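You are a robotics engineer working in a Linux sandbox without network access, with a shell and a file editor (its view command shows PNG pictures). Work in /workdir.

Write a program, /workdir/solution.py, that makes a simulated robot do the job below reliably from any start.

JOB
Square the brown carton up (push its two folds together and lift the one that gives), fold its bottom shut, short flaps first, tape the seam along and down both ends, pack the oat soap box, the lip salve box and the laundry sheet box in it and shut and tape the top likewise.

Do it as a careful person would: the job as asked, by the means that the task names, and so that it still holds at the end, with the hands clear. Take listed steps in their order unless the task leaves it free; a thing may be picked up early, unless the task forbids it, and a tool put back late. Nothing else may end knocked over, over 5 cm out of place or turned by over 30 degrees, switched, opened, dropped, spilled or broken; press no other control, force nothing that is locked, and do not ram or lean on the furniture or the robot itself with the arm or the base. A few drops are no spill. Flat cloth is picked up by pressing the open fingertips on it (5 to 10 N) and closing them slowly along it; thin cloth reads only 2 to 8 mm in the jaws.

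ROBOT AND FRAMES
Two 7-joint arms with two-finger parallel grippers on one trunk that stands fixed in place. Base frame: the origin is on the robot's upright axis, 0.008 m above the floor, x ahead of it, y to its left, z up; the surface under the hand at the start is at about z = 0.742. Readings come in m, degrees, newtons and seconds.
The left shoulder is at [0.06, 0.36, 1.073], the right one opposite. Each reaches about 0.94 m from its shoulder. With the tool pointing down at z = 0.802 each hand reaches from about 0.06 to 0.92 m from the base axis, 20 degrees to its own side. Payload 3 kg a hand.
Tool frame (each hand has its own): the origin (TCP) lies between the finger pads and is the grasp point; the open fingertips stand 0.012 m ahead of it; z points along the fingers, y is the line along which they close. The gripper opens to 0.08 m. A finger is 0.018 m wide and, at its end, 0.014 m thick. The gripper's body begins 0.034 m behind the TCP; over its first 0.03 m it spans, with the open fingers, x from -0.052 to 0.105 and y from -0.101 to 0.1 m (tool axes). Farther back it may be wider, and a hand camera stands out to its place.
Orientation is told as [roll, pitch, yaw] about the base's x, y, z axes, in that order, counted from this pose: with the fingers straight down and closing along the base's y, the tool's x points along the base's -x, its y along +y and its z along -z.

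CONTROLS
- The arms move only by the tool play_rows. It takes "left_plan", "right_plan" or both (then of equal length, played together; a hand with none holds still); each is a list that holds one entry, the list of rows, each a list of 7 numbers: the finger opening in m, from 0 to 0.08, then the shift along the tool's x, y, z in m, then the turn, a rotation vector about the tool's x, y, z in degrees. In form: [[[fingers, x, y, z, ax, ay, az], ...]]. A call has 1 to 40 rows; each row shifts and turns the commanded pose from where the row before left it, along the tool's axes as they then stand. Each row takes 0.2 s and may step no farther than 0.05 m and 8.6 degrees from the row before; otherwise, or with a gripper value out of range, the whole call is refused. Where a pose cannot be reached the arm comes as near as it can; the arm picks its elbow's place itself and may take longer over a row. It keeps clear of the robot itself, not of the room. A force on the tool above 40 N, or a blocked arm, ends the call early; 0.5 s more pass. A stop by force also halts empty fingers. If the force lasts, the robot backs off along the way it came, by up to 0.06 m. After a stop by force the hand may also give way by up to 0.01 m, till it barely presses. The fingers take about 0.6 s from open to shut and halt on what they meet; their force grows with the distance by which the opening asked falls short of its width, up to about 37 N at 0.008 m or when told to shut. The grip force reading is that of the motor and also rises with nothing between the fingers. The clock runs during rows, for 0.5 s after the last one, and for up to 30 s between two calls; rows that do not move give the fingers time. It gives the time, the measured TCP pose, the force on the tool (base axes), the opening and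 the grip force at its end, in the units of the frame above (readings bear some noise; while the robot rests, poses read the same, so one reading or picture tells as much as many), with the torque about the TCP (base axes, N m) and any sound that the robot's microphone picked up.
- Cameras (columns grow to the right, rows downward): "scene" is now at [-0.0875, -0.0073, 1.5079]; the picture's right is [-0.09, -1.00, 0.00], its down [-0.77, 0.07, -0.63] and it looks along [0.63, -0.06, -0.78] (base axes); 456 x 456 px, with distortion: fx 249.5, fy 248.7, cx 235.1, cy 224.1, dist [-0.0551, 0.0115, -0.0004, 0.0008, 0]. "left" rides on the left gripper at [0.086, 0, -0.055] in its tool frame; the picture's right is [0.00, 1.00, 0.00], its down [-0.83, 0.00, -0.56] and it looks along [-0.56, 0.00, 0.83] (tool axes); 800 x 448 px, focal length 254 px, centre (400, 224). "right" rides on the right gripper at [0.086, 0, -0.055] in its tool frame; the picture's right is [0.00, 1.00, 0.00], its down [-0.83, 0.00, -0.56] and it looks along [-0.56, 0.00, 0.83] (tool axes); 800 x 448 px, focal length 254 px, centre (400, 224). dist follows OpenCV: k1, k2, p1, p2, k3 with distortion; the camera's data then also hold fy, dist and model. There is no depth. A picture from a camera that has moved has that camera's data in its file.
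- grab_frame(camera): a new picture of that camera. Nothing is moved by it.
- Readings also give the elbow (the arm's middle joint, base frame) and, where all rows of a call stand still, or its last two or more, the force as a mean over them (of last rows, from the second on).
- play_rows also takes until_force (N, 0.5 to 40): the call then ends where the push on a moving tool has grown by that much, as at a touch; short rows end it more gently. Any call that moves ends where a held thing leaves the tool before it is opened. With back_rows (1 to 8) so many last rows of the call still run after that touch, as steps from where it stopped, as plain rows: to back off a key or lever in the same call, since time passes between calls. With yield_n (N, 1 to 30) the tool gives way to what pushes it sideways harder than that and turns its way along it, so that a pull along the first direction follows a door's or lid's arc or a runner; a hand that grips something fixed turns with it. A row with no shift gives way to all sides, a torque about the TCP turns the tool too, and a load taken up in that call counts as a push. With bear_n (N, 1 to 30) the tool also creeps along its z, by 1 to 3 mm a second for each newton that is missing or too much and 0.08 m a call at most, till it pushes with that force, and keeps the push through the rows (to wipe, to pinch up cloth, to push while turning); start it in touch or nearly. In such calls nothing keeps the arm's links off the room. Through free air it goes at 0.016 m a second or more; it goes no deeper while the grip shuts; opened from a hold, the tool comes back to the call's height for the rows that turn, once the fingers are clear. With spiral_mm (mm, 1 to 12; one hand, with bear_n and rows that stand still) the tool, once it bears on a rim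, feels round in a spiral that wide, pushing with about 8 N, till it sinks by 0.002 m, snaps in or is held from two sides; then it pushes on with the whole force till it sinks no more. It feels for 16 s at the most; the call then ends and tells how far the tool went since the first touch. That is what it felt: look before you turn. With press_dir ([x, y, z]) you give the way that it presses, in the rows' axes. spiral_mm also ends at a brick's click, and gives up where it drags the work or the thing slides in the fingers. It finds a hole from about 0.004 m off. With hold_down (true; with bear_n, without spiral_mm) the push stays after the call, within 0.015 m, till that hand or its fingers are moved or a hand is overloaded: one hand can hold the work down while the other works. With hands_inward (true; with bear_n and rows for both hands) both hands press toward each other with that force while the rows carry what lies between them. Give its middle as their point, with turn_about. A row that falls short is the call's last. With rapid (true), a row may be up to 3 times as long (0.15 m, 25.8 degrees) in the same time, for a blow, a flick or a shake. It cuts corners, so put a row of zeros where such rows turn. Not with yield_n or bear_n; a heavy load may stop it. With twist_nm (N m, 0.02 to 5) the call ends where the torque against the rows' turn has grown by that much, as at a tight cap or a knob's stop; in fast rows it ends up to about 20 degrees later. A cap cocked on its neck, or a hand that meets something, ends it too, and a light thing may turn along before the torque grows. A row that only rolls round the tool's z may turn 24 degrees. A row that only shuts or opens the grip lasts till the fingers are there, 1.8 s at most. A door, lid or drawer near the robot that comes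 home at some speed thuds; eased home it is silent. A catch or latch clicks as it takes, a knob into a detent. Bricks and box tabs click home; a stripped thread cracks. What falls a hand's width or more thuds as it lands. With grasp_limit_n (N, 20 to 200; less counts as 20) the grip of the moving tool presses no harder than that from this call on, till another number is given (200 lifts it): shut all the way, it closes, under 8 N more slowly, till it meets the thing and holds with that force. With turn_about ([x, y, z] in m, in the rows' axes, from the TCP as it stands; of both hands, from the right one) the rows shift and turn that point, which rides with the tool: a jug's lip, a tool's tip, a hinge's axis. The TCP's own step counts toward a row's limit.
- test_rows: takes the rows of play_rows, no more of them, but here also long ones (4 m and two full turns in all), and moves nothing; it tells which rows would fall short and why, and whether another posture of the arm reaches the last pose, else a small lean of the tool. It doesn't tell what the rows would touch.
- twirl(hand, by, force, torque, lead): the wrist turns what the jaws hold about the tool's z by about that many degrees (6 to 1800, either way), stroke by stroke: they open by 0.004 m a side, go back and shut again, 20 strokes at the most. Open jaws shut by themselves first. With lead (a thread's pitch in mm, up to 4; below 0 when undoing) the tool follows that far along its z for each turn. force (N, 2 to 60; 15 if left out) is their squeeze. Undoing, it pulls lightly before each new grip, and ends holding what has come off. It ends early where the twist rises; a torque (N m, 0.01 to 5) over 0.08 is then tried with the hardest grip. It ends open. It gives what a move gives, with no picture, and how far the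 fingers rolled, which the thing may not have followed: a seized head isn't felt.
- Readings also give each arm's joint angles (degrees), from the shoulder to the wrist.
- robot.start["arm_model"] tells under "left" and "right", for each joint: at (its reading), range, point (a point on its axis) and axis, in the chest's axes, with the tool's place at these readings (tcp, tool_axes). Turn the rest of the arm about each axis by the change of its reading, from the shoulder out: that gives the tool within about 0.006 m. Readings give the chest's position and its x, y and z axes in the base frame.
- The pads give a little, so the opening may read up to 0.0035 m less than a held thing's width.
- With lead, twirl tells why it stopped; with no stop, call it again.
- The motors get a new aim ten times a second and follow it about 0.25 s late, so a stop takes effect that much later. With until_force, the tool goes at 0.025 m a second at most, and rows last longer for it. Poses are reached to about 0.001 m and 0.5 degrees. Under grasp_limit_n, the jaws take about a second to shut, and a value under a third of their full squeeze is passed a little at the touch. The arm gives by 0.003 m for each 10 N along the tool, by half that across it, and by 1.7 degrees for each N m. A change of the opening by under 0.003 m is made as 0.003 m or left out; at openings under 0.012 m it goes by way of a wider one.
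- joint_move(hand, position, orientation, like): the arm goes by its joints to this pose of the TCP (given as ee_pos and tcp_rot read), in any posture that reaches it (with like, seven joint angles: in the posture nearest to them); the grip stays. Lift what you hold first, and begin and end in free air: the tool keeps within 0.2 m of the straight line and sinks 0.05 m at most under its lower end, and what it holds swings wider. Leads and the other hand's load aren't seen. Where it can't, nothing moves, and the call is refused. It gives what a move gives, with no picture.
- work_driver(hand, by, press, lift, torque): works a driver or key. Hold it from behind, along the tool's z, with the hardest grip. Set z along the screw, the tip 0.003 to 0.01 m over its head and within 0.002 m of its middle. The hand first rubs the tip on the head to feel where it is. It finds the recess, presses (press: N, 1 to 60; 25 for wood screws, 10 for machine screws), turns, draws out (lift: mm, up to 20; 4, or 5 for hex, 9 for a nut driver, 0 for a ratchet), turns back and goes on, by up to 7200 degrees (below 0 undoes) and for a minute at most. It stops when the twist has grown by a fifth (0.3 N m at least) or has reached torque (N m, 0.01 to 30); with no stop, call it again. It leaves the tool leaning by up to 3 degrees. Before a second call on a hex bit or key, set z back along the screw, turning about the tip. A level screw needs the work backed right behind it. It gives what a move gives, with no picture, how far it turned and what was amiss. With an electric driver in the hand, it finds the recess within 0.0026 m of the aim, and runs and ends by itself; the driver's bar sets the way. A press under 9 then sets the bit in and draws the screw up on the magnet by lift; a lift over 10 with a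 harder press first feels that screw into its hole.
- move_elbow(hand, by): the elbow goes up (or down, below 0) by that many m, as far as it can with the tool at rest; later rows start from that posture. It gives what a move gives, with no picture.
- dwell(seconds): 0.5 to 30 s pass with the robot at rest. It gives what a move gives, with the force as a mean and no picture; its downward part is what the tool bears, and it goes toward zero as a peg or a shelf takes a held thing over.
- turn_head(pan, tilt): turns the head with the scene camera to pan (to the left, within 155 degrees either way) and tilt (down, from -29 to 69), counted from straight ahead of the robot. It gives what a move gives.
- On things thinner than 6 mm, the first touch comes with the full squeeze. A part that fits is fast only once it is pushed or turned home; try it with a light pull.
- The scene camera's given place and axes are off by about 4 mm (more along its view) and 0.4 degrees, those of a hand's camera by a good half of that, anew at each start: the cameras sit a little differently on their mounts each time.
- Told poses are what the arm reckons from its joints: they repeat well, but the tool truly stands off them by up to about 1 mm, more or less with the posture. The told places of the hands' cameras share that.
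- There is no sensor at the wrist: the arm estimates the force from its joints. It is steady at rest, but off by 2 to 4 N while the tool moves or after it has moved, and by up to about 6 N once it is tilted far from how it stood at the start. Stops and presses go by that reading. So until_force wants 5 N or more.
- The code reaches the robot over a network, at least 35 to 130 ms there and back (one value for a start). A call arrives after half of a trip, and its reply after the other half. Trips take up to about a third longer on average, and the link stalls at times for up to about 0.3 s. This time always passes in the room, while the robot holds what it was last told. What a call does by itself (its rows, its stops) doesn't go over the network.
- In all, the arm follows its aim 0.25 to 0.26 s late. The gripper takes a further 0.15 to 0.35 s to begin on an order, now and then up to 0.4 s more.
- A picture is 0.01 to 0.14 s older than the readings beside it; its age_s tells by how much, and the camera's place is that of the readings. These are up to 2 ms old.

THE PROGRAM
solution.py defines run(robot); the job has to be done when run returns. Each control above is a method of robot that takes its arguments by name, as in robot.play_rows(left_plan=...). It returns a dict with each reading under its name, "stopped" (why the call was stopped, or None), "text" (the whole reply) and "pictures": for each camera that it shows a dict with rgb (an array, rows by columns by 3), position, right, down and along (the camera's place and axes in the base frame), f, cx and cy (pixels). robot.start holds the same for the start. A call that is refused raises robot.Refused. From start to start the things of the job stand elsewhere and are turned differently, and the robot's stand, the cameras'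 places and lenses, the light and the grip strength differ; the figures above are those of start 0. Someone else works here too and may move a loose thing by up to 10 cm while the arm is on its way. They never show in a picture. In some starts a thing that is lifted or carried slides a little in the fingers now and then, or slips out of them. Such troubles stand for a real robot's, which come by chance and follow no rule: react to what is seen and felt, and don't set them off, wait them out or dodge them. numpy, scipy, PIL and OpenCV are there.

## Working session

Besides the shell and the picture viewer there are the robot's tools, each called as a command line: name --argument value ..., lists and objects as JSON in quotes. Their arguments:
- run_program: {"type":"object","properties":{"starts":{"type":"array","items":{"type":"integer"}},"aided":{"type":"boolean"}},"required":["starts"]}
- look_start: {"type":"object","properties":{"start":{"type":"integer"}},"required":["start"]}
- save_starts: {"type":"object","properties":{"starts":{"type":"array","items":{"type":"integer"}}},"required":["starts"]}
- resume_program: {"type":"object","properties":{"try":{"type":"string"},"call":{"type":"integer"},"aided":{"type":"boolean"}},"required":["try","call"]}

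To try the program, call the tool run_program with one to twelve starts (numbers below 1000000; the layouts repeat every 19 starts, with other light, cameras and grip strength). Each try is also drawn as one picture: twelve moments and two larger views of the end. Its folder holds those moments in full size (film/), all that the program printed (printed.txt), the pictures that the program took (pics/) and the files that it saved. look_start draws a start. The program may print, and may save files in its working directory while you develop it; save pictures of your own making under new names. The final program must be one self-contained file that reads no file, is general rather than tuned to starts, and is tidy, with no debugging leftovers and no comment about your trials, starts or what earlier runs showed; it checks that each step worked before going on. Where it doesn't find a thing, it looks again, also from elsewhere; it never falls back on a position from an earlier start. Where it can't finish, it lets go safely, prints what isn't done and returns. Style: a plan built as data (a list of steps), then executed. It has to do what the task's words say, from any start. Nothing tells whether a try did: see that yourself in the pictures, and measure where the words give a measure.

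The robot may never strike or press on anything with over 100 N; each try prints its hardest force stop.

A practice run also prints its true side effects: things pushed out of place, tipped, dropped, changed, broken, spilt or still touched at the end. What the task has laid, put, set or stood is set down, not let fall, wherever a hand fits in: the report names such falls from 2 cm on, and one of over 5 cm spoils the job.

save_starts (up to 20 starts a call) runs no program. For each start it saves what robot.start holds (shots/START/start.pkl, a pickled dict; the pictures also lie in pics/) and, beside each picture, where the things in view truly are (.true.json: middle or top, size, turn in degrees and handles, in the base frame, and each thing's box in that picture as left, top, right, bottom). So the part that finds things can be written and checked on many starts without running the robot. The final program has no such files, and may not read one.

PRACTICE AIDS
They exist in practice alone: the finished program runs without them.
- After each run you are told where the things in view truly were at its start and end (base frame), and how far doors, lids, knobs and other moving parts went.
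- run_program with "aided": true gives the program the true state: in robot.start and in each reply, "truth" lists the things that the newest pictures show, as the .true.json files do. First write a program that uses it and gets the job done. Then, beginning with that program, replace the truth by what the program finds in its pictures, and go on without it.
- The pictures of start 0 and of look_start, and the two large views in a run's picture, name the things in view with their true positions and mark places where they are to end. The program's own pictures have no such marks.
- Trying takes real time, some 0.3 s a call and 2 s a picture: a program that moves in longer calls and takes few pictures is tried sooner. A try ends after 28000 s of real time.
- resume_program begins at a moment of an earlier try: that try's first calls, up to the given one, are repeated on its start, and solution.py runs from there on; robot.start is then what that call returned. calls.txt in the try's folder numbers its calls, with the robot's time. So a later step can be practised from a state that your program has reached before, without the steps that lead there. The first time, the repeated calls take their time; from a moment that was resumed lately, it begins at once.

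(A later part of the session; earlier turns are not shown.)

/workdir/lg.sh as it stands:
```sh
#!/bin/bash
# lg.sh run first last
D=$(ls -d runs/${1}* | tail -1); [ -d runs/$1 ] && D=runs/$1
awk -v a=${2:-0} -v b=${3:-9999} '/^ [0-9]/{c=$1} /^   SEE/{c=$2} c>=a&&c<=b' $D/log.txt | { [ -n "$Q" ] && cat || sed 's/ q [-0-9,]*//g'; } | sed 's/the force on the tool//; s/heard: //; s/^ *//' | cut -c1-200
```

run_program --starts '[51,53,54,55,66]' --aided true

```text
start 51: the program ran to its end; ended at 441 s after 237 calls; force stops 0; side effects: none; picture: runs/049_start51/film.png
truly, at the start (base frame, m): brown carton middle [0.707, -0.277, 0.753], turned -109.0 degrees; oat soap box middle [0.794, -0.029, 0.771], turned 61.0 degrees; brown carton inside top [0.665, -0.262, 0.83], turned -109.0 degrees; lip salve box middle [0.723, 0.016, 0.766], turned 52.0 degrees; laundry sheet box middle [0.656, 0.059, 0.77], turned 59.0 degrees; brown carton back bottom flap middle [0.575, -0.39, 0.762], turned to 0.0 degrees (shut 90.0, open 0.0); brown carton front bottom flap middle [0.623, -0.248, 0.753], turned to 0.0 degrees (shut 90.0, open 0.0); brown carton left bottom flap middle [0.638, -0.216, 0.759], turned to 0.0 degrees (shut 90.0, open 0.0); brown carton right bottom flap middle [0.568, -0.425, 0.755], turned to -0.0 degrees (shut 90.0, open 0.0); toiletries tray middle [0.727, 0.014, 0.756], turned 57.0 degrees; brown carton back wall middle [0.659, -0.419, 0.762], turned to 178.0 degrees (shut 90.0, open 0.0); brown carton left wall middle [0.719, -0.243, 0.759], turned to 2.0 degrees (shut 90.0, open 0.0); brown carton back top flap middle [0.744, -0.447, 0.762], turned to 0.0 degrees (shut 90.0, open 0.0); brown carton front top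 flap middle [0.792, -0.305, 0.753], turned to 0.0 degrees (shut 90.0, open 0.0); brown carton left top flap middle [0.799, -0.27, 0.759], turned to 0.0 degrees (shut 90.0, open 0.0)
truly, at the end (base frame, m): brown carton middle [0.594, -0.31, 0.878], turned 10.0 degrees; oat soap box middle [0.794, -0.029, 0.771], turned 61.0 degrees; brown carton inside top [0.581, -0.235, 0.922], turned 10.0 degrees; lip salve box middle [0.723, 0.016, 0.766], turned 52.0 degrees; laundry sheet box middle [0.656, 0.059, 0.77], turned 59.0 degrees; brown carton front bottom flap middle [0.589, -0.28, 0.951], turned to 53.0 degrees (shut 90.0, open 0.0); brown carton left bottom flap middle [0.512, -0.248, 0.925], turned to 88.8 degrees (shut 90.0, open 0.0); brown carton left wall middle [0.474, -0.253, 0.878], turned to 87.4 degrees (shut 90.0, open 0.0); brown carton back bottom flap middle [0.58, -0.188, 0.951], turned to 53.3 degrees (shut 90.0, open 0.0); brown carton right bottom flap middle [0.657, -0.22, 0.925], turned to 88.8 degrees (shut 90.0, open 0.0); brown carton left top flap middle [0.474, -0.253, 0.793], turned to 0.1 degrees (shut 90.0, open 0.0); brown carton front top flap middle [0.594, -0.309, 0.789], turned to 1.2 degrees (shut 90.0, open 0.0); red tape gun middle [0.598, -0.712, 0.797], turned 6.0 degrees; brown carton back wall middle [0.574, -0.158, 0.878], turned to 92.6 degrees (shut 90.0, open 0.0)
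truly, parts that move: brown carton back bottom flap turns from 90 (shut) to 0 (open) degrees: 0 at the start, -1.5 to 90.3 on the way, 53.3 at the end; brown carton front bottom flap turns from 90 (shut) to 0 (open) degrees: 0 at the start, -1.4 to 90 on the way, 53 at the end; brown carton left bottom flap turns from 90 (shut) to 0 (open) degrees: 0 at the start, 0 to 144 on the way, 88.8 at the end; brown carton right bottom flap turns from 90 (shut) to 0 (open) degrees: -0 at the start, -0 to 145.3 on the way, 88.8 at the end; brown carton back wall turns from 90 (shut) to 0 (open) degrees: 178 at the start, 46.4 to 178 on the way, 92.6 at the end; brown carton left wall turns from 90 (shut) to 0 (open) degrees: 2 at the start, 2 to 133.6 on the way, 87.4 at the end; brown carton back top flap turns from 90 (shut) to 0 (open) degrees: 0 at the start, -0.1 to 1.5 on the way, 1.1 at the end; brown carton front top flap turns from 90 (shut) to 0 (open) degrees: 0 at the start, 0 to 1.7 on the way, 1.2 at the end

start 53: the program ran to its end; ended at 573 s after 321 calls; force stops 0; side effects: none; picture: runs/049_start53/film.png
truly, at the start (base frame, m): brown carton middle [0.691, -0.191, 0.76], turned -99.0 degrees; oat soap box middle [0.608, 0.09, 0.778], turned -75.0 degrees; brown carton inside top [0.647, -0.184, 0.836], turned -99.0 degrees; lip salve box middle [0.69, 0.106, 0.773], turned -84.0 degrees; laundry sheet box middle [0.769, 0.12, 0.777], turned -77.0 degrees; toiletries tray middle [0.686, 0.105, 0.763], turned -79.0 degrees; brown carton back bottom flap middle [0.581, -0.325, 0.769], turned to 0.0 degrees (shut 90.0, open 0.0); brown carton back wall middle [0.669, -0.339, 0.769], turned to 178.0 degrees (shut 90.0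, open 0.0); brown carton front bottom flap middle [0.604, -0.177, 0.76], turned to 0.0 degrees (shut 90.0, open 0.0); brown carton left bottom flap middle [0.613, -0.143, 0.766], turned to 0.0 degrees (shut 90.0, open 0.0); brown carton back top flap middle [0.756, -0.352, 0.769], turned to 0.0 degrees (shut 90.0, open 0.0); brown carton left wall middle [0.697, -0.156, 0.766], turned to 2.0 degrees (shut 90.0, open 0.0); brown carton front top flap middle [0.779, -0.204, 0.76], turned to 0.0 degrees (shut 90.0, open 0.0); brown carton left top flap middle [0.781, -0.169, 0.766], turned to 0.0 degrees (shut 90.0, open 0.0)
truly, at the end (base frame, m): brown carton middle [0.648, -0.277, 0.884], turned 9.0 degrees; oat soap box middle [0.608, 0.09, 0.778], turned -75.0 degrees; brown carton inside top [0.636, -0.201, 0.929], turned 9.0 degrees; lip salve box middle [0.69, 0.106, 0.773], turned -84.0 degrees; laundry sheet box middle [0.769, 0.12, 0.777], turned -77.0 degrees; brown carton front bottom flap middle [0.643, -0.247, 0.958], turned to 52.7 degrees (shut 90.0, open 0.0); brown carton left bottom flap middle [0.566, -0.213, 0.932], turned to 88.8 degrees (shut 90.0, open 0.0); brown carton left wall middle [0.528, -0.218, 0.884], turned to 87.4 degrees (shut 90.0, open 0.0); brown carton back bottom flap middle [0.635, -0.154, 0.958], turned to 53.1 degrees (shut 90.0, open 0.0); brown carton left top flap middle [0.528, -0.218, 0.8], turned to 0.1 degrees (shut 90.0, open 0.0); brown carton front top flap middle [0.647, -0.276, 0.796], turned to 1.3 degrees (shut 90.0, open 0.0)
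truly, parts that move: brown carton back bottom flap turns from 90 (shut) to 0 (open) degrees: 0 at the start, -1.5 to 90 on the way, 53.1 at the end; brown carton back wall turns from 90 (shut) to 0 (open) degrees: 178 at the start, 46.5 to 178 on the way, 92.6 at the end; brown carton front bottom flap turns from 90 (shut) to 0 (open) degrees: 0 at the start, -1.5 to 90 on the way, 52.7 at the end; brown carton left bottom flap turns from 90 (shut) to 0 (open) degrees: 0 at the start, 0 to 143.9 on the way, 88.8 at the end; brown carton back top flap turns from 90 (shut) to 0 (open) degrees: 0 at the start, 0 to 0.9 on the way, 0.9 at the end; brown carton left wall turns from 90 (shut) to 0 (open) degrees: 2 at the start, 2 to 133.5 on the way, 87.4 at the end; brown carton front top flap turns from 90 (shut) to 0 (open) degrees: 0 at the start, 0 to 2 on the way, 1.3 at the end; brown carton left top flap turns from 90 (shut) to 0 (open) degrees: 0 at the start, 0 to 0.1 on the way, 0.1 at the end

start 54: the program ran to its end; ended at 888 s after 435 calls; force stops 4, the hardest at 51 N; side effects: none; picture: runs/049_start54/film.png
truly, at the start (base frame, m): brown carton middle [0.672, -0.286, 0.756], turned -100.0 degrees; oat soap box middle [0.649, -0.081, 0.774], turned 14.0 degrees; brown carton inside top [0.628, -0.278, 0.832], turned -100.0 degrees; lip salve box middle [0.634, 0.002, 0.769], turned 5.0 degrees; laundry sheet box middle [0.621, 0.08, 0.773], turned 12.0 degrees; brown carton back bottom flap middle [0.559, -0.418, 0.765], turned to 0.0 degrees (shut 90.0, open 0.0); brown carton front bottom flap middle [0.585, -0.271, 0.756], turned to 0.0 degrees (shut 90.0, open 0.0); brown carton left bottom flap middle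 [0.594, -0.237, 0.762], turned to 0.0 degrees (shut 90.0, open 0.0); brown carton back wall middle [0.647, -0.433, 0.765], turned to 178.0 degrees (shut 90.0, open 0.0); toiletries tray middle [0.635, -0.002, 0.759], turned 10.0 degrees; brown carton left wall middle [0.678, -0.251, 0.762], turned to 2.0 degrees (shut 90.0, open 0.0); brown carton back top flap middle [0.734, -0.448, 0.765], turned to 0.0 degrees (shut 90.0, open 0.0); brown carton front top flap middle [0.76, -0.3, 0.756], turned to 0.0 degrees (shut 90.0, open 0.0); brown carton left top flap middle [0.762, -0.265, 0.762], turned to 0.0 degrees (shut 90.0, open 0.0)
truly, at the end (base frame, m): brown carton middle [0.629, -0.37, 0.806], turned 162.0 degrees; laundry sheet box middle [0.648, -0.295, 0.826], turned -109.0 degrees; brown carton front top flap middle [0.63, -0.366, 0.895], turned to 6.1 degrees (shut 90.0, open 0.0); brown carton right top flap middle [0.546, -0.261, 0.891], turned to 1.4 degrees (shut 90.0, open 0.0); brown carton right wall middle [0.545, -0.261, 0.806], turned to 88.2 degrees (shut 90.0, open 0.0); brown carton back top flap middle [0.672, -0.226, 0.895], turned to 6.0 degrees (shut 90.0, open 0.0); brown carton left top flap middle [0.756, -0.331, 0.891], turned to 1.4 degrees (shut 90.0, open 0.0); brown carton right bottom flap middle [0.582, -0.272, 0.759], turned to 89.7 degrees (shut 90.0, open 0.0)
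truly, parts that move: brown carton back bottom flap turns from 90 (shut) to 0 (open) degrees: 0 at the start, -1.4 to 90.3 on the way, 90 at the end; brown carton front bottom flap turns from 90 (shut) to 0 (open) degrees: 0 at the start, -1.5 to 90.3 on the way, 90 at the end; brown carton left bottom flap turns from 90 (shut) to 0 (open) degrees: 0 at the start, 0 to 143.8 on the way, 89.7 at the end; brown carton back wall turns from 90 (shut) to 0 (open) degrees: 178 at the start, 46.4 to 178 on the way, 91.8 at the end; brown carton left wall turns from 90 (shut) to 0 (open) degrees: 2 at the start, 2 to 133.6 on the way, 88.2 at the end; brown carton back top flap turns from 90 (shut) to 0 (open) degrees: 0 at the start, -102.4 to 39.5 on the way, 6 at the end; brown carton front top flap turns from 90 (shut) to 0 (open) degrees: 0 at the start, -102.7 to 39.1 on the way, 6.1 at the end; brown carton left top flap turns from 90 (shut) to 0 (open) degrees: 0 at the start, -0.9 to 2.4 on the way, 1.4 at the end

start 55: the program ran to its end; ended at 800 s after 398 calls; force stops 0; side effects: none; picture: runs/049_start55/film.png
truly, at the start (base frame, m): oat soap box middle [0.641, 0.201, 0.768], turned -175.0 degrees; brown carton inside top [0.514, -0.201, 0.827], turned -61.0 degrees; lip salve box middle [0.643, 0.118, 0.763], turned 176.0 degrees; laundry sheet box middle [0.645, 0.038, 0.767], turned -177.0 degrees; toiletries tray middle [0.643, 0.122, 0.753], turned -179.0 degrees; brown carton back bottom flap middle [0.547, -0.354, 0.759], turned to 0.0 degrees (shut 90.0, open 0.0); brown carton back wall middle [0.625, -0.311, 0.759], turned to 178.0 degrees (shut 90.0, open 0.0); orange t-shirt middle [0.918, 0.257, 0.784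], its own corners (two of the hem, then the upper outer ends) [[0.923, 0.177, 0.754], [0.914, 0.25, 0.754], [1.016, 0.306, 0.753], [0.841, 0.201, 0.753]], the middle of its top edge [0.94, 0.341, 0.757], 21% lying open; washing tub middle [0.927, 0.254, 0.783], turned -90.0 degrees; brown carton front bottom flap middle [0.475, -0.222, 0.75], turned to 0.0 degrees (shut 90.0, open 0.0); brown carton back top flap middle [0.703, -0.269, 0.759], turned to 0.0 degrees (shut 90.0, open 0.0); brown carton left bottom flap middle [0.462, -0.189, 0.756], turned to 0.0 degrees (shut 90.0, open 0.0); brown carton left top flap middle [0.611, -0.108, 0.756], turned to 0.0 degrees (shut 90.0, open 0.0); brown carton left wall middle [0.536, -0.149, 0.756], turned to 2.0 degrees (shut 90.0, open 0.0); brown carton front top flap middle [0.631, -0.137, 0.75], turned to 0.0 degrees (shut 90.0, open 0.0); red tape gun middle [0.642, -0.607, 0.777], turned 17.0 degrees
truly, at the end (base frame, m): brown carton middle [0.574, -0.313, 0.801], turned -160.0 degrees; brown carton right top flap middle [0.476, -0.266, 0.847], turned to 90.0 degrees (shut 90.0, open 0.0); brown carton front top flap middle [0.561, -0.277, 0.851], turned to 90.3 degrees (shut 90.0, open 0.0); brown carton right wall middle [0.44, -0.28, 0.801], turned to 87.9 degrees (shut 90.0, open 0.0); brown carton back top flap middle [0.53, -0.206, 0.851], turned to 90.3 degrees (shut 90.0, open 0.0); red tape gun middle [0.64, -0.607, 0.777], turned 17.0 degrees; brown carton left top flap middle [0.615, -0.217, 0.847], turned to 90.0 degrees (shut 90.0, open 0.0); toiletries tray middle [0.643, 0.122, 0.753], turned -179.0 degrees
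truly, parts that move: brown carton back bottom flap turns from 90 (shut) to 0 (open) degrees: 0 at the start, -0.6 to 90.3 on the way, 90 at the end; brown carton back wall turns from 90 (shut) to 0 (open) degrees: 178 at the start, 46.2 to 178 on the way, 92.1 at the end; brown carton front bottom flap turns from 90 (shut) to 0 (open) degrees: 0 at the start, -0.2 to 90.2 on the way, 90 at the end; brown carton back top flap turns from 90 (shut) to 0 (open) degrees: 0 at the start, -101.4 to 90.3 on the way, 90.3 at the end; brown carton left bottom flap turns from 90 (shut) to 0 (open) degrees: 0 at the start, 0 to 143.4 on the way, 89.7 at the end; brown carton left top flap turns from 90 (shut) to 0 (open) degrees: 0 at the start, 0 to 144.3 on the way, 90 at the end; brown carton left wall turns from 90 (shut) to 0 (open) degrees: 2 at the start, 2 to 133.8 on the way, 87.9 at the end; brown carton front top flap turns from 90 (shut) to 0 (open) degrees: 0 at the start, -102.5 to 90.3 on the way, 90.3 at the end

start 66: the program ran to its end; ended at 830 s after 436 calls; force stops 4, the hardest at 59 N; side effects: none; picture: runs/049_start66/film.png
truly, at the start (base frame, m): brown carton middle [0.628, -0.282, 0.753], turned -63.0 degrees; oat soap box middle [0.67, 0.023, 0.771], turned -10.0 degrees; brown carton inside top [0.589, -0.302, 0.829], turned -63.0 degrees; lip salve box middle [0.691, 0.104, 0.766], turned -19.0 degrees; laundry sheet box middle [0.711, 0.182, 0.77], turned -12.0 degrees; toiletries tray middle [0.69, 0.1, 0.756], turned -14.0 degrees; brown carton back bottom flap middle [0.618, -0.456, 0.762], turned to 0.0 degrees (shut 90.0, open 0.0); brown carton front bottom flap middle [0.549, -0.323, 0.753],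 turned to 0.0 degrees (shut 90.0, open 0.0); brown carton left bottom flap middle [0.537, -0.289, 0.759], turned to 0.0 degrees (shut 90.0, open 0.0); brown carton back wall middle [0.697, -0.415, 0.762], turned to 178.0 degrees (shut 90.0, open 0.0); brown carton left wall middle [0.612, -0.251, 0.759], turned to 2.0 degrees (shut 90.0, open 0.0); red tape gun middle [0.667, -0.62, 0.78], turned 21.0 degrees; brown carton back top flap middle [0.776, -0.375, 0.762], turned to 0.0 degrees (shut 90.0, open 0.0); brown carton front top flap middle [0.708, -0.241, 0.753], turned to 0.0 degrees (shut 90.0, open 0.0); brown carton left top flap middle [0.688, -0.212, 0.759], turned to 0.0 degrees (shut 90.0, open 0.0)
truly, at the end (base frame, m): brown carton middle [0.633, -0.311, 0.803], turned 159.0 degrees; oat soap box middle [0.651, -0.24, 0.771], turned 69.0 degrees; laundry sheet box middle [0.642, -0.236, 0.824], turned 68.0 degrees; brown carton front top flap middle [0.635, -0.308, 0.892], turned to 5.5 degrees (shut 90.0, open 0.0); brown carton right top flap middle [0.555, -0.199, 0.888], turned to 1.4 degrees (shut 90.0, open 0.0); red tape gun middle [0.667, -0.619, 0.78], turned 22.0 degrees; brown carton right wall middle [0.554, -0.198, 0.803], turned to 87.9 degrees (shut 90.0, open 0.0); brown carton left top flap middle [0.762, -0.278, 0.888], turned to 1.4 degrees (shut 90.0, open 0.0)
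truly, parts that move: brown carton back bottom flap turns from 90 (shut) to 0 (open) degrees: 0 at the start, -0.7 to 90.3 on the way, 90 at the end; brown carton front bottom flap turns from 90 (shut) to 0 (open) degrees: 0 at the start, -0.3 to 90.3 on the way, 90 at the end; brown carton left bottom flap turns from 90 (shut) to 0 (open) degrees: 0 at the start, 0 to 144.3 on the way, 89.7 at the end; brown carton back wall turns from 90 (shut) to 0 (open) degrees: 178 at the start, 46.5 to 178 on the way, 92.1 at the end; brown carton left wall turns from 90 (shut) to 0 (open) degrees: 2 at the start, 2 to 133.5 on the way, 87.9 at the end; brown carton back top flap turns from 90 (shut) to 0 (open) degrees: 0 at the start, -102.9 to 39.4 on the way, 5.5 at the end; brown carton front top flap turns from 90 (shut) to 0 (open) degrees: 0 at the start, -102.8 to 39 on the way, 5.5 at the end; brown carton left top flap turns from 90 (shut) to 0 (open) degrees: 0 at the start, 0 to 2.4 on the way, 1.4 at the end
```

```bash
cd /workdir && python3 sm.py 049
```

```text
== 049_start51 s0#5 carton 5,-1,-5/0.0 c0 f0,0,0,0 | s1#10 carton0 5,-1,-5/0.0 c0 f0,0,0,0 | s8 chose m9#8 2s | s8#131 F9 heard: thud stopped in row 5 (right hand): the held thing left the tool; th | TROUBLE 8 #131 tape take_gun shift stopped in row 5 (right hand): the held thing left the tool; the commanded pose is now the meas | s8 chose m10#5 9s | s8#157 gun NONE | s8#160 gun NONE | s8#162 gun NONE | s8#165 gun NONE | TROUBLE 8 #165 tape take_gun hover look the tape gun is not to be seen | s8 chose m9#6 9s | s8#189 gun NONE | s8#192 gun NONE | END t441
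== 049_start53 s4#47 carton0 NONE | s8#130 carton -22,-3,0/0.2 c2 f0,0,2,1 | s8#133 gun NONE | s8#139 gun NONE | s8#145 gun NONE | s8#151 gun NONE | s8#157 gun NONE | TROUBLE 8 #160 tape take_gun hover the tape gun does not stay in its place | s8#165 F1 right short: row 3 (row 3: the arm is stretched; short by 0.011 m and 0.0 d | s8#181 carton -31,-4,0/-0.2 c-3 f0,0,1,0 | s8#184 gun NONE | s8#190 gun NONE | s8#196 gun NONE | s8#202 gun NONE | END t573
== 049_start54 s3 chose m2#6 5s | s3 chose m2#2 3s | s8 chose m7#9 2s | s8#125 carton NONE | NOTE taped 0.08 | s10 chose m9#6 3s | s10#231 carton -1,1,1/-0.1 c0 f0,-0,-14,1 | s13#351 F4 stopped in row 10 (left hand):  51 N (the readings are from after the stop) | TROUBLE 13 #351 fold_short_flaps stopped in row 10 (left hand): the force on the tool passed its limit at 51 N (the readings are f | s13#384 F2 stopped in row 10 (left hand):  47 N (the readings are from after the stop) | TROUBLE 13 #384 fold_short_flaps stopped in row 10 (left hand): the force on the tool passed its limit at 47 N (the readings are f | s13#397 carton 1,-2,1/-0.3 c0 f-2,79,2,1 | s13#405 F3 stopped in row 13 (left hand):  46 N (the readings are from after the stop) | TROUBLE 13 #405 fold_short_flaps stopped in row 13 (left hand): the force on the tool passed its limit at 46 N (the readings are f | END t888
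== 049_start55 s8 chose m8#9 5s | s9#194 carton0 NONE | NOTE taped 0.08 | END t800
== 049_start66 s8 chose m9#9 4s | NOTE taped 0.00 | s13#364 F14 stopped in row 10 (left hand):  46 N (the readings are from after the stop) | TROUBLE 13 #364 fold_short_flaps stopped in row 10 (left hand): the force on the tool passed its limit at 46 N (the readings are f | s13#370 F1 heard: thud | s13#377 carton 2,-2,0/-0.6 c-1 f84,85,2,1 | s13#385 F6 stopped in row 5 (left hand):  44 N (the readings are from after the stop); | TROUBLE 13 #385 fold_short_flaps stopped in row 5 (left hand): the force on the tool passed its limit at 44 N (the readings are fr | s13#406 F2 stopped in row 10 (left hand):  59 N (the readings are from after the stop) | TROUBLE 13 #406 fold_short_flaps stopped in row 10 (left hand): the force on the tool passed its limit at 59 N (the readings are f | s13#419 carton 1,-1,0/-0.4 c-0 f-2,83,1,1 | s13#427 F5 stopped in row 12 (left hand):  46 N (the readings are from after the stop) | TROUBLE 13 #427 fold_short_flaps stopped in row 12 (left hand): the force on the tool passed its limit at 46 N (the readings are f | PRINT Not done: fold | END t830
```

```bash
cd /workdir && ./lg.sh 049_start51 126 131 | cut -c1-150; ./lg.sh 049_start53 122 139 | cut -c1-150; FULL=1 python3 dev/see.py 049_start51:157 049_start51:160 049_start53:133 049_start53:130 049_start54:125
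```

```text
126 t260 | l 538,-243,944 F -1,1,13 w69.3 | r 601,-680,1082 F 1,1,-1 w80.0
127 t261 | l 537,-242,944 F 0,-1,13 w69.3 | r 602,-679,880 F -1,1,-2 w80.0
SEE 128 gun r0.16 true (598,-679,751) -14.0 err 2,1,1/0.4 q0.91,0.96
129 t264 | l 537,-242,944 F 0,-0,13 w69.3 | r 600,-678,780 F 1,1,0 w60.0
130 t266 | l 537,-242,944 F 0,0,13 w69.3 | r 599,-677,781 F 2,-0,0 w22.0
131 t268 | l 537,-243,949 F -0,1,9 w70.3 | r 600,-678,881 F -1,0,-0 w0.0 thud stopped in row 5 (right hand): the held thing left the tool; the command
TROUBLE 8 #131 tape take_gun shift stopped in row 5 (right hand): the held thing left the tool; the commanded pose is now the measured one
PRINT Could not tape the bottom's seam along and down both ends: stopped in row 5 (right hand): the held thing left the tool; the commanded pose is no
SEE 122 carton r0.25 true (670,-192,758) 100.0 inv c87.7 f89,89,51,50 err -2,1,0/-0.1 c1 f-2,-1,1,0 q0.60,0.91
CHOSE [] m12#3 0s
123 t268 | r 440,-500,1119 F 0,0,2 w80.1
124 t271 | l 586,-196,1089 F 0,2,1 w80.1
125 t272 | l 594,-204,1033 F -0,1,0 w70.0 | r 440,-500,1119 F 1,-0,1 w80.1
SEE 127 carton r0 true (670,-192,758) 100.0 inv c87.7 f89,89,51,50 err -2,1,0/-0.1 c1 f-2,-1,1,0 q0.66,0.80
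128 t276 | l 594,-206,952 F 1,-0,13 w68.9
SEE 130 carton r0.05 true (669,-192,758) 100.0 inv c87.6 f90,90,88,89 err -22,-3,0/0.2 c2 f0,0,2,1 q0.67,0.74
131 t278 | l 594,-206,952 F -1,1,12 w68.9 | r 751,-560,1088 F 0,0,0 w80.1
132 t280 | l 594,-206,952 F -0,0,11 w68.9 | r 808,-577,886 F 0,0,-0 w80.1
SEE 133 gun r0.16 true (810,-579,758) -7.0 err NONE 
134 t282 | l 594,-206,952 F -1,1,12 w68.9 | r 751,-560,1088 F -0,-0,-1 w80.1
135 t285 | l 594,-206,952 F -1,1,12 w68.9 | r 741,-694,1110 F -1,-0,1 w80.1
SEE 136 gun r0.45 true (810,-579,758) -7.0 err 2,1,0/0.3 q0.78,0.93
137 t288 | l 594,-206,951 F -2,0,12 w68.9 | r 751,-560,1088 F -1,-1,1 w80.1
138 t290 | l 594,-206,951 F -1,1,12 w68.9 | r 810,-578,888 F -0,1,0 w80.1
SEE 139 gun r0.16 true (810,-579,758) -7.0 err NONE 
```

View /workdir/m.png

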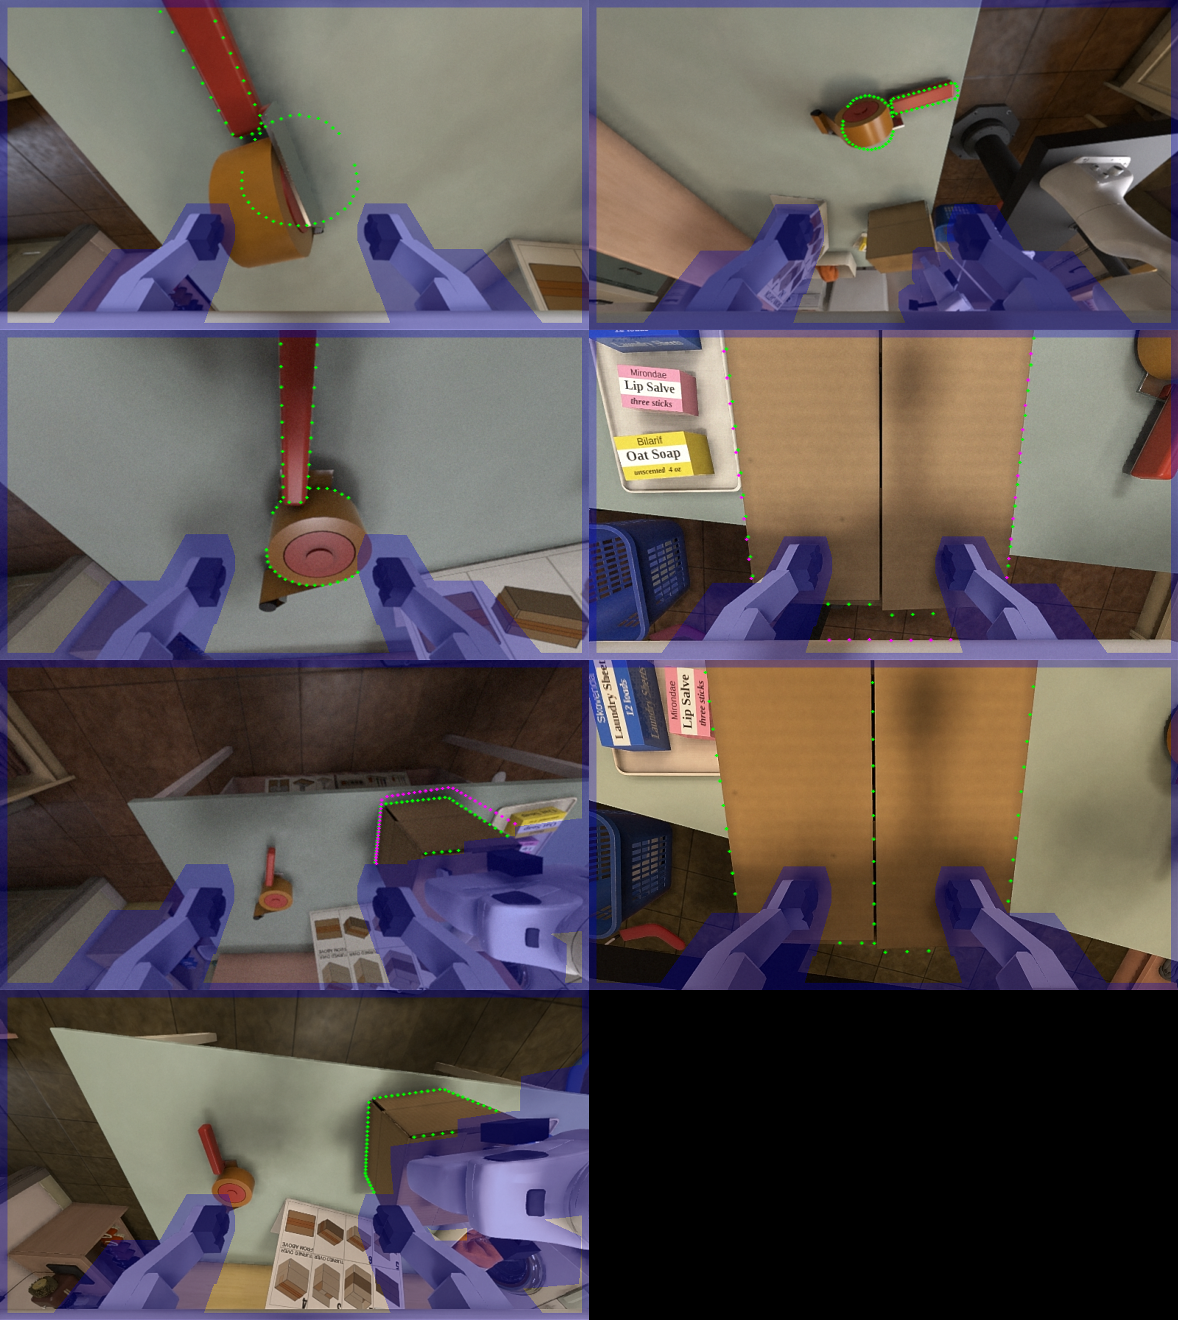

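```bash
cd /workdir && wc -l src/*.py && cat src/a_base.py src/b_arms.py
```

```text
  150 src/a_base.py
  227 src/b_arms.py
  290 src/c_things.py
  315 src/d_eyes.py
  181 src/e_plan.py
  527 src/f_steps.py
 1690 total
"""Squares up a flat carton, shuts and tapes its bottom, packs three boxes, shuts and tapes its top.

Lengths are in metres, angles in degrees, places in the base frame. PLAN, at the end, lists the steps.
"""
from contextlib import suppress
from dataclasses import dataclass, replace
from functools import partial
from heapq import heappop, heappush
from itertools import product
from typing import Callable, NamedTuple

import cv2
import numpy as np
from scipy import ndimage
from scipy.spatial.transform import Rotation

# ---------------------------------------------------------------- geometry

UP = np.array([0.0, 0.0, 1.0])
FINGERS_DOWN = np.diag([-1.0, 1.0, -1.0])


def sin(angle):
    return np.sin(np.radians(angle))


def cos(angle):
    return np.cos(np.radians(angle))


def norm(vector):
    return np.linalg.norm(vector, axis=-1)


def unit(vector):
    return vector / np.maximum(norm(vector), 1e-12)[..., None]


def level(angle):
    """The level unit vector of this azimuth."""
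    return np.array([cos(angle), sin(angle), 0.0])


def azimuth(vector):
    return np.degrees(np.arctan2(vector[1], vector[0]))


def wrap(angle, around=0.0, period=360.0):
    return (angle - around + period / 2) % period - period / 2 + around


def turn(axis, angle):
    return Rotation.from_rotvec(np.asarray(axis) * angle, degrees=True).as_matrix()


def turn_between(axes, other):
    """Rotation vector from one orientation to another, in the first one's axes."""
    return Rotation.from_matrix(axes.T @ other).as_rotvec(degrees=True)


def tool_axes(pointing, camera_side):
    z = unit(pointing)
    x = unit(camera_side - z * (camera_side @ z))
    return np.column_stack([x, np.cross(z, x), z])


def leaning(back, side, angle):
    """Tool axes of a hand that points against `back` and leans to `side`, its camera's side."""
    return tool_axes(-back * cos(angle) - side * sin(angle), side * cos(angle) - back * sin(angle))


def sweep(first, last, step):
    return np.linspace(first, last, int(np.ceil(abs(last - first) / step)) + 1)


class Pose(NamedTuple):
    """Place, orientation and finger opening of a hand."""
    place: np.ndarray
    axes: np.ndarray
    opening: float

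    def moved(self, shift):
        return self._replace(place=self.place + shift)

    def backed(self, distance):
        return self.moved(-distance * self.axes[:, 2])

    def opened(self, opening):
        return self._replace(opening=opening)


def tip_pose(point, axes, opening, normal):
    """The pose whose fingertips touch, at `point`, a surface with this normal."""
    return Pose(point + 0.009 * abs(axes[:, 0] @ normal) * normal - 0.012 * axes[:, 2], axes, opening)


def subdivide(start, goal, count):
    """Poses in even steps from `start` (left out) to `goal`."""
    spin = turn_between(start.axes, goal.axes)
    return [Pose(start.place + (goal.place - start.place) * share, start.axes @ turn(spin, share), goal.opening)
            for share in np.arange(1, count + 1) / count]


def steps_between(start, goal, shift, angle):
    needed = max(norm(goal.place - start.place) / shift, norm(turn_between(start.axes, goal.axes)) / angle)
    return max(1, int(np.ceil(needed - 1e-6)))


def tilt_and_yaw(axes):
    """Splits an orientation into a yaw with the fingers down and a tilt (rotation vector) after it."""
    tilt = unit(np.cross(-UP, axes[:, 2])) * np.degrees(np.arccos(np.clip(-axes[2, 2], -1, 1)))
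    return tilt, azimuth(-(turn(tilt, -1) @ axes)[:, 0])


# A shape is an array of blocks; a block is its middle and the three vectors from there to its faces.
CORNERS = np.array([(1, *signs) for signs in product((-1, 1), repeat=3)], float)


def within(shape, points):
    """Each point in the axes of each block, and the blocks' half sizes."""
    return (points - shape[:, :1]) @ unit(shape[:, 1:]).transpose(0, 2, 1), norm(shape[:, 1:])[:, None]


def outside(shape, points):
    """How far the nearest of the points stays outside the shape."""
    local, half = within(shape, points.reshape(-1, 3))
    return (np.abs(local) - half).max(-1).min()


def edge_points(shape, spacing):
    """Points along the blocks' edges: the block's index, the weights of its four rows, the edge's axis."""
    index, weights, axis = [], [], []
    for (i, block), k in product(enumerate(shape), (1, 2, 3)):
        count = max(1, round(2 * norm(block[k]) / spacing))
        along = np.repeat(CORNERS[CORNERS[:, k] > 0], count, 0)
        along[:, k] = np.tile((2 * np.arange(count) + 1) / count - 1, 4)
        weights.append(along)
        index += [i] * len(along)
        axis += [k] * len(along)
    return np.array(index), np.vstack(weights), np.array(axis)


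def points_of(shape, index, weights):
    return np.einsum("nk,nkd->nd", weights, shape[index])


class Trouble(Exception):
    """A step did not go as it should."""


# ---------------------------------------------------------------- arms

HANDS = ("left", "right")
SHOULDER = {"left": np.array([0.06, 0.36, 1.073]), "right": np.array([0.06, -0.36, 1.073])}
OTHER = {"left": "right", "right": "left"}
ARM_THICKNESS = 0.115


def from_shoulder(hand, place):
    """The level vector from a shoulder to a place."""
    return (place - SHOULDER[hand]) * [1, 1, 0]


def raised(hand, pose, height):
    """The pose lifted to this height, and drawn in where the arm would get too long for that."""
    wrist = norm(from_shoulder(hand, pose.backed(0.21).place))
    rise = max(0.0, height - pose.place[2])
    return pose.moved(rise * UP - unit(from_shoulder(hand, pose.place)) * np.clip(wrist - 0.72, 0, rise / 3))


def hand_shape(pose):
    """Fingertips, finger links, palm, motor, the wrist's grip, wrist and, last, the camera."""
    side = pose.opening / 2
    parts = [((0, sign * (side + 0.007), -0.002), (0.009, 0.007, 0.014)) for sign in (-1, 1)]
    parts += [((0, sign * (side + 0.017), -0.026), (0.011, 0.015, 0.012)) for sign in (-1, 1)]
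    parts += [((0, 0, -0.07), (0.028, 0.102, 0.036)), ((-0.04, 0, -0.065), (0.012, 0.03, 0.018)),
              ((-0.055, 0, -0.13), (0.033, 0.03, 0.02)), ((0, 0, -0.2), (0.046, 0.046, 0.094)),
              ((0.087, 0, -0.075), (0.018, 0.024, 0.025))]
    return np.array([[pose.place + pose.axes @ middle, *(pose.axes * half).T] for middle, half in parts])


class Kinematics:
    """Model of one arm, to tell beforehand how far a path stays from the joints' ends."""

    def __init__(self, model, chest):
        self.zero = np.radians(model["at"])
        self.low, self.high = np.radians(model["range"]).T
        self.points = np.array(model["point"]) + chest
        self.axes = unit(np.array(model["axis"], float))
        self.tcp = np.array(model["tcp"]) + chest
        self.tool = Rotation.from_matrix(np.array(model["tool_axes"]).T).as_matrix()
        self.cross = np.array([np.cross(np.eye(3), axis) for axis in self.axes])

    def forward(self, joints):
        """Tool place and axes, joint points and joint axes for a batch of postures."""
        spin, shift = np.tile(np.eye(3), (len(joints), 1, 1)), np.zeros((len(joints), 3))
        points, axes = [], []
        for i, cross in enumerate(self.cross):
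            points.append(spin @ self.points[i] + shift)
            axes.append(spin @ self.axes[i])
            angle = (joints[:, i] - self.zero[i])[:, None, None]
            spin = spin @ (np.eye(3) + np.sin(angle) * cross + (1 - np.cos(angle)) * (cross @ cross))
            shift = points[-1] - spin @ self.points[i]
        return spin @ self.tcp + shift, spin @ self.tool, np.stack(points, 1), np.stack(axes, 1)

    def solve(self, pose, joints, rounds):
        """Brings a batch of postures to the pose; gives them and their margins (below 0: falls short)."""
        middle, half = (self.low + self.high) / 2, (self.high - self.low) / 2
        for remaining in range(rounds, -1, -1):
            place, tool, points, axes = self.forward(joints)
            twist = Rotation.from_matrix(pose.axes @ tool.transpose(0, 2, 1)).as_rotvec()
            error = np.hstack([pose.place - place, 0.3 * twist])[..., None]
            if not remaining:
                break
            transposed = np.concatenate([np.cross(axes, place[:, None] - points), 0.3 * axes], 2)
            jacobian = transposed.transpose(0, 2, 1)
            ease = (-0.1 * (((joints - middle) / half) ** 5 + joints * np.eye(7)[2]) * (remaining > 3))[..., None]
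            damped = jacobian @ transposed + 2e-4 * np.eye(6)
            step = (ease + transposed @ np.linalg.solve(damped, error - jacobian @ ease))[..., 0]
            step /= np.maximum(1, np.abs(step).max(1, keepdims=True) / 0.4)
            joints = np.clip(joints + step, self.low, self.high)
        miss = norm(error[..., 0])
        margin = np.degrees(np.minimum(joints - self.low, self.high - joints).min(1))
        bend = np.degrees(joints[:, 3])  # the elbow is to be neither straight nor folded, and above the work
        margin = np.min([margin, (bend - 30) * 0.6, 168 - bend, (points[:, 3, 2] - 1.0) * 300], 0)
        return joints, np.where(miss < 0.002, margin, -1000 * miss)

    def follow(self, path, joints=None):
        """The postures along a path and its least margin, from the given posture or else with the elbow up."""
        if joints is None:
            swing = azimuth(path[0].backed(0.2).place - self.points[0]) * self.axes[0, 2]
            seeds = [(swing, 20, 0, 110, roll, 60, spin) for roll in (0, -120, 120) for spin in (-150, -45, 60)]
            joints, least = self.solve(path[0], np.radians(seeds), 30)
        else:
            joints, least = np.radians([joints]), np.full(1, np.inf)
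        postures = [joints]
        for start, goal in zip(path, path[1:]):
            for pose in subdivide(start, goal, steps_between(start, goal, 0.05, 12)):
                joints, margin = self.solve(pose, joints, 7)
                least = np.minimum(least, margin)
            postures.append(joints)
        return np.array(postures)[:, np.argmax(least)], least.max()

    def margin(self, path, joints=None):
        return self.follow(path, joints)[1]

    def balls(self, postures):
        """For each posture, the middles of balls that fill the elbow and forearm, and of those that fill the hand."""
        place, tool, points, axes = self.forward(postures)
        back = axes[:, 4] * np.sign(self.axes[4] @ (self.points[3] - self.points[4]))
        inward = -axes[:, 5] * np.sign(self.axes[5, 1] * self.points[0, 1])
        arm = [points[:, 3] + aside * axes[:, 3] for aside in (-0.055, 0.055)]
        arm += [points[:, 5] + along * back + aside * inward for along, aside in ((0, 0), (0, 0.06), (0.1, 0.06), (0.2, 0.02), (0.3, 0))]
        hand = [place + tool @ point for point in ((0, -0.05, -0.07), (0, 0.05, -0.07), (0.05, 0, -0.07), (0, 0, -0.16), (0, 0, -0.25))]
        return np.stack(arm, 1), np.stack(hand, 1)


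def arm_gap(models, postures):
    """Least room between either arm and the other arm or its hand, the two going through their postures in step."""
    (left_arm, left_hand), (right_arm, right_hand) = (models[hand].balls(postures[hand]) for hand in HANDS)
    pairs = (left_arm, right_arm), (left_arm, right_hand), (left_hand, right_arm)
    return min(norm(left[:, :, None] - right[:, None]).min() for left, right in pairs) - ARM_THICKNESS


class Arms:
    """Moves the hands through poses given in the base frame."""

    def __init__(self, robot):
        self.robot = robot
        self.reading = robot.start
        chest = np.array(robot.start["chest position"])
        self.model = {hand: Kinematics(robot.start["arm_model"][hand], chest) for hand in HANDS}
        self.aim = {hand: self.pose(hand) for hand in HANDS}

    def pose(self, hand):
        axes = Rotation.from_euler("xyz", self.reading[hand + "_tcp_rot"], degrees=True).as_matrix()
        return Pose(np.array(self.reading[hand + "_ee_pos"]), axes @ FINGERS_DOWN, self.opening(hand))

    def opening(self, hand):
        return float(np.clip(self.reading[hand + "_width"], 0, 0.08))

    def holds(self, hand, width):
        """Whether the shut fingers rest on something of this width."""
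        return self.aim[hand].opening == 0 and max(0.0008, width - 0.005) < self.opening(hand) < width + 0.004

    def joints(self, hand):
        return self.reading[hand + "_joint angles"]

    def force(self, hand):
        return np.array(self.reading[hand + "_wrist_force"])

    def heard(self, sound):
        return any(line.startswith("heard") and sound in line for line in self.reading["text"].splitlines())

    def wait(self, seconds):
        self.reading = self.robot.dwell(seconds=seconds)

    def rows(self, hand, poses):
        rows = []
        for pose in poses:
            last, self.aim[hand] = self.aim[hand], pose
            shift = last.axes.T @ (pose.place - last.place)
            rows.append([float(pose.opening), *shift.tolist(), *turn_between(last.axes, pose.axes).tolist()])
        return rows

    def move(self, paths, step=0.04, angle=8.0, **options):
        """Moves hands in step through their poses; tells whether a touch that was asked for ended it."""
        paths = {hand: path if isinstance(path, list) else [path] for hand, path in paths.items()}
        tracks = {hand: [self.aim[hand]] for hand in paths}
        for i in range(max(map(len, paths.values()))):
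            goals = {hand: path[min(i, len(path) - 1)] for hand, path in paths.items()}
            count = max(steps_between(tracks[hand][-1], goals[hand], step, angle) for hand in paths)
            for hand in paths:
                tracks[hand] += subdivide(tracks[hand][-1], goals[hand], count)
        for first in range(1, max(map(len, tracks.values())), 40):
            plans = {hand + "_plan": [self.rows(hand, tracks[hand][first:first + 40])] for hand in paths}
            self.reading = self.robot.play_rows(**plans, **options)
            text, stopped = self.reading["text"], self.reading["stopped"]
            short = [hand for hand in paths if hand + " hand out of reach" in text]
            for hand in paths if stopped else short:
                self.aim[hand] = self.pose(hand).opened(self.aim[hand].opening)
            if stopped and "as was asked" in stopped:
                return True
            if stopped or short:
                raise Trouble(stopped or f"the {short[0]} hand could not reach its pose")
        return False

    def shift(self, shifts, **options):
        return self.move({hand: self.aim[hand].moved(shift) for hand, shift in shifts.items()}, **options)

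    def grip(self, hand, opening, **options):
        self.move({hand: self.aim[hand].opened(opening)}, **options)
        return self.opening(hand)

    def route(self, hand, goal, height):
        """Way to a pose: up to `height`, across with the wrist turned the way that it can go, and down."""
        start = self.aim[hand]
        first, last = raised(hand, start, height), raised(hand, goal, height)
        (tilt, yaw), (end_tilt, end_yaw) = tilt_and_yaw(start.axes), tilt_and_yaw(goal.axes)
        short_way = wrap(end_yaw - yaw)
        routes = [[first, *(Pose(first.place + (last.place - first.place) * share,
                                 turn(tilt + (end_tilt - tilt) * share, 1) @ turn(UP, yaw + spin * share) @ FINGERS_DOWN,
                                 goal.opening) for share in np.linspace(0, 1, 7)[1:]), goal]
                  for spin in (short_way, short_way - np.copysign(360, short_way))]
        return max(routes, key=lambda path: self.model[hand].margin([start, *path], self.joints(hand)))

    def carry(self, hand, goal, height):
        self.move({hand: self.route(hand, goal, height)})

    def swing(self, hand, goal, posture):
        """Goes by the joints, which, unlike rows, leaves the elbow no room to drift."""
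        angles = Rotation.from_matrix(goal.axes @ FINGERS_DOWN).as_euler("xyz", degrees=True)
        try:
            self.reading = self.robot.joint_move(hand=hand, position=goal.place.tolist(), orientation=angles.tolist(),
                                                 like=np.degrees(posture).tolist())
        except self.robot.Refused:
            return self.carry(hand, goal, 0)
        stopped = self.reading["stopped"]
        self.aim[hand] = (self.pose(hand) if stopped else goal).opened(self.aim[hand].opening)
        if stopped:
            raise Trouble(stopped)

    def travel(self, goals, height):
        """Takes empty hands up to `height`, across, first the one that makes way for the other, and down."""
        goals = {hand: goal for hand, goal in goals.items() if steps_between(self.aim[hand], goal, 0.001, 0.5) > 1}
        if any(self.aim[hand].place[2] < height for hand in goals):
            self.move({hand: raised(hand, self.aim[hand], height) for hand in goals})
        above = {hand: raised(hand, goal, height) for hand, goal in goals.items()}
        now = {hand: np.radians([self.joints(hand)]) for hand in HANDS}
        ways = {hand: np.linspace(now[hand][0], self.model[hand].follow([goals[hand], above[hand]])[0][-1], 5)[1:]
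                for hand in goals}
        for hand in sorted(goals, key=lambda hand: -arm_gap(self.model, {**now, hand: ways[hand]})):
            self.swing(hand, above[hand], ways[hand][-1])
        if any(goal.place[2] < height or goal.opening != self.aim[hand].opening for hand, goal in goals.items()):
            self.move(goals)
```

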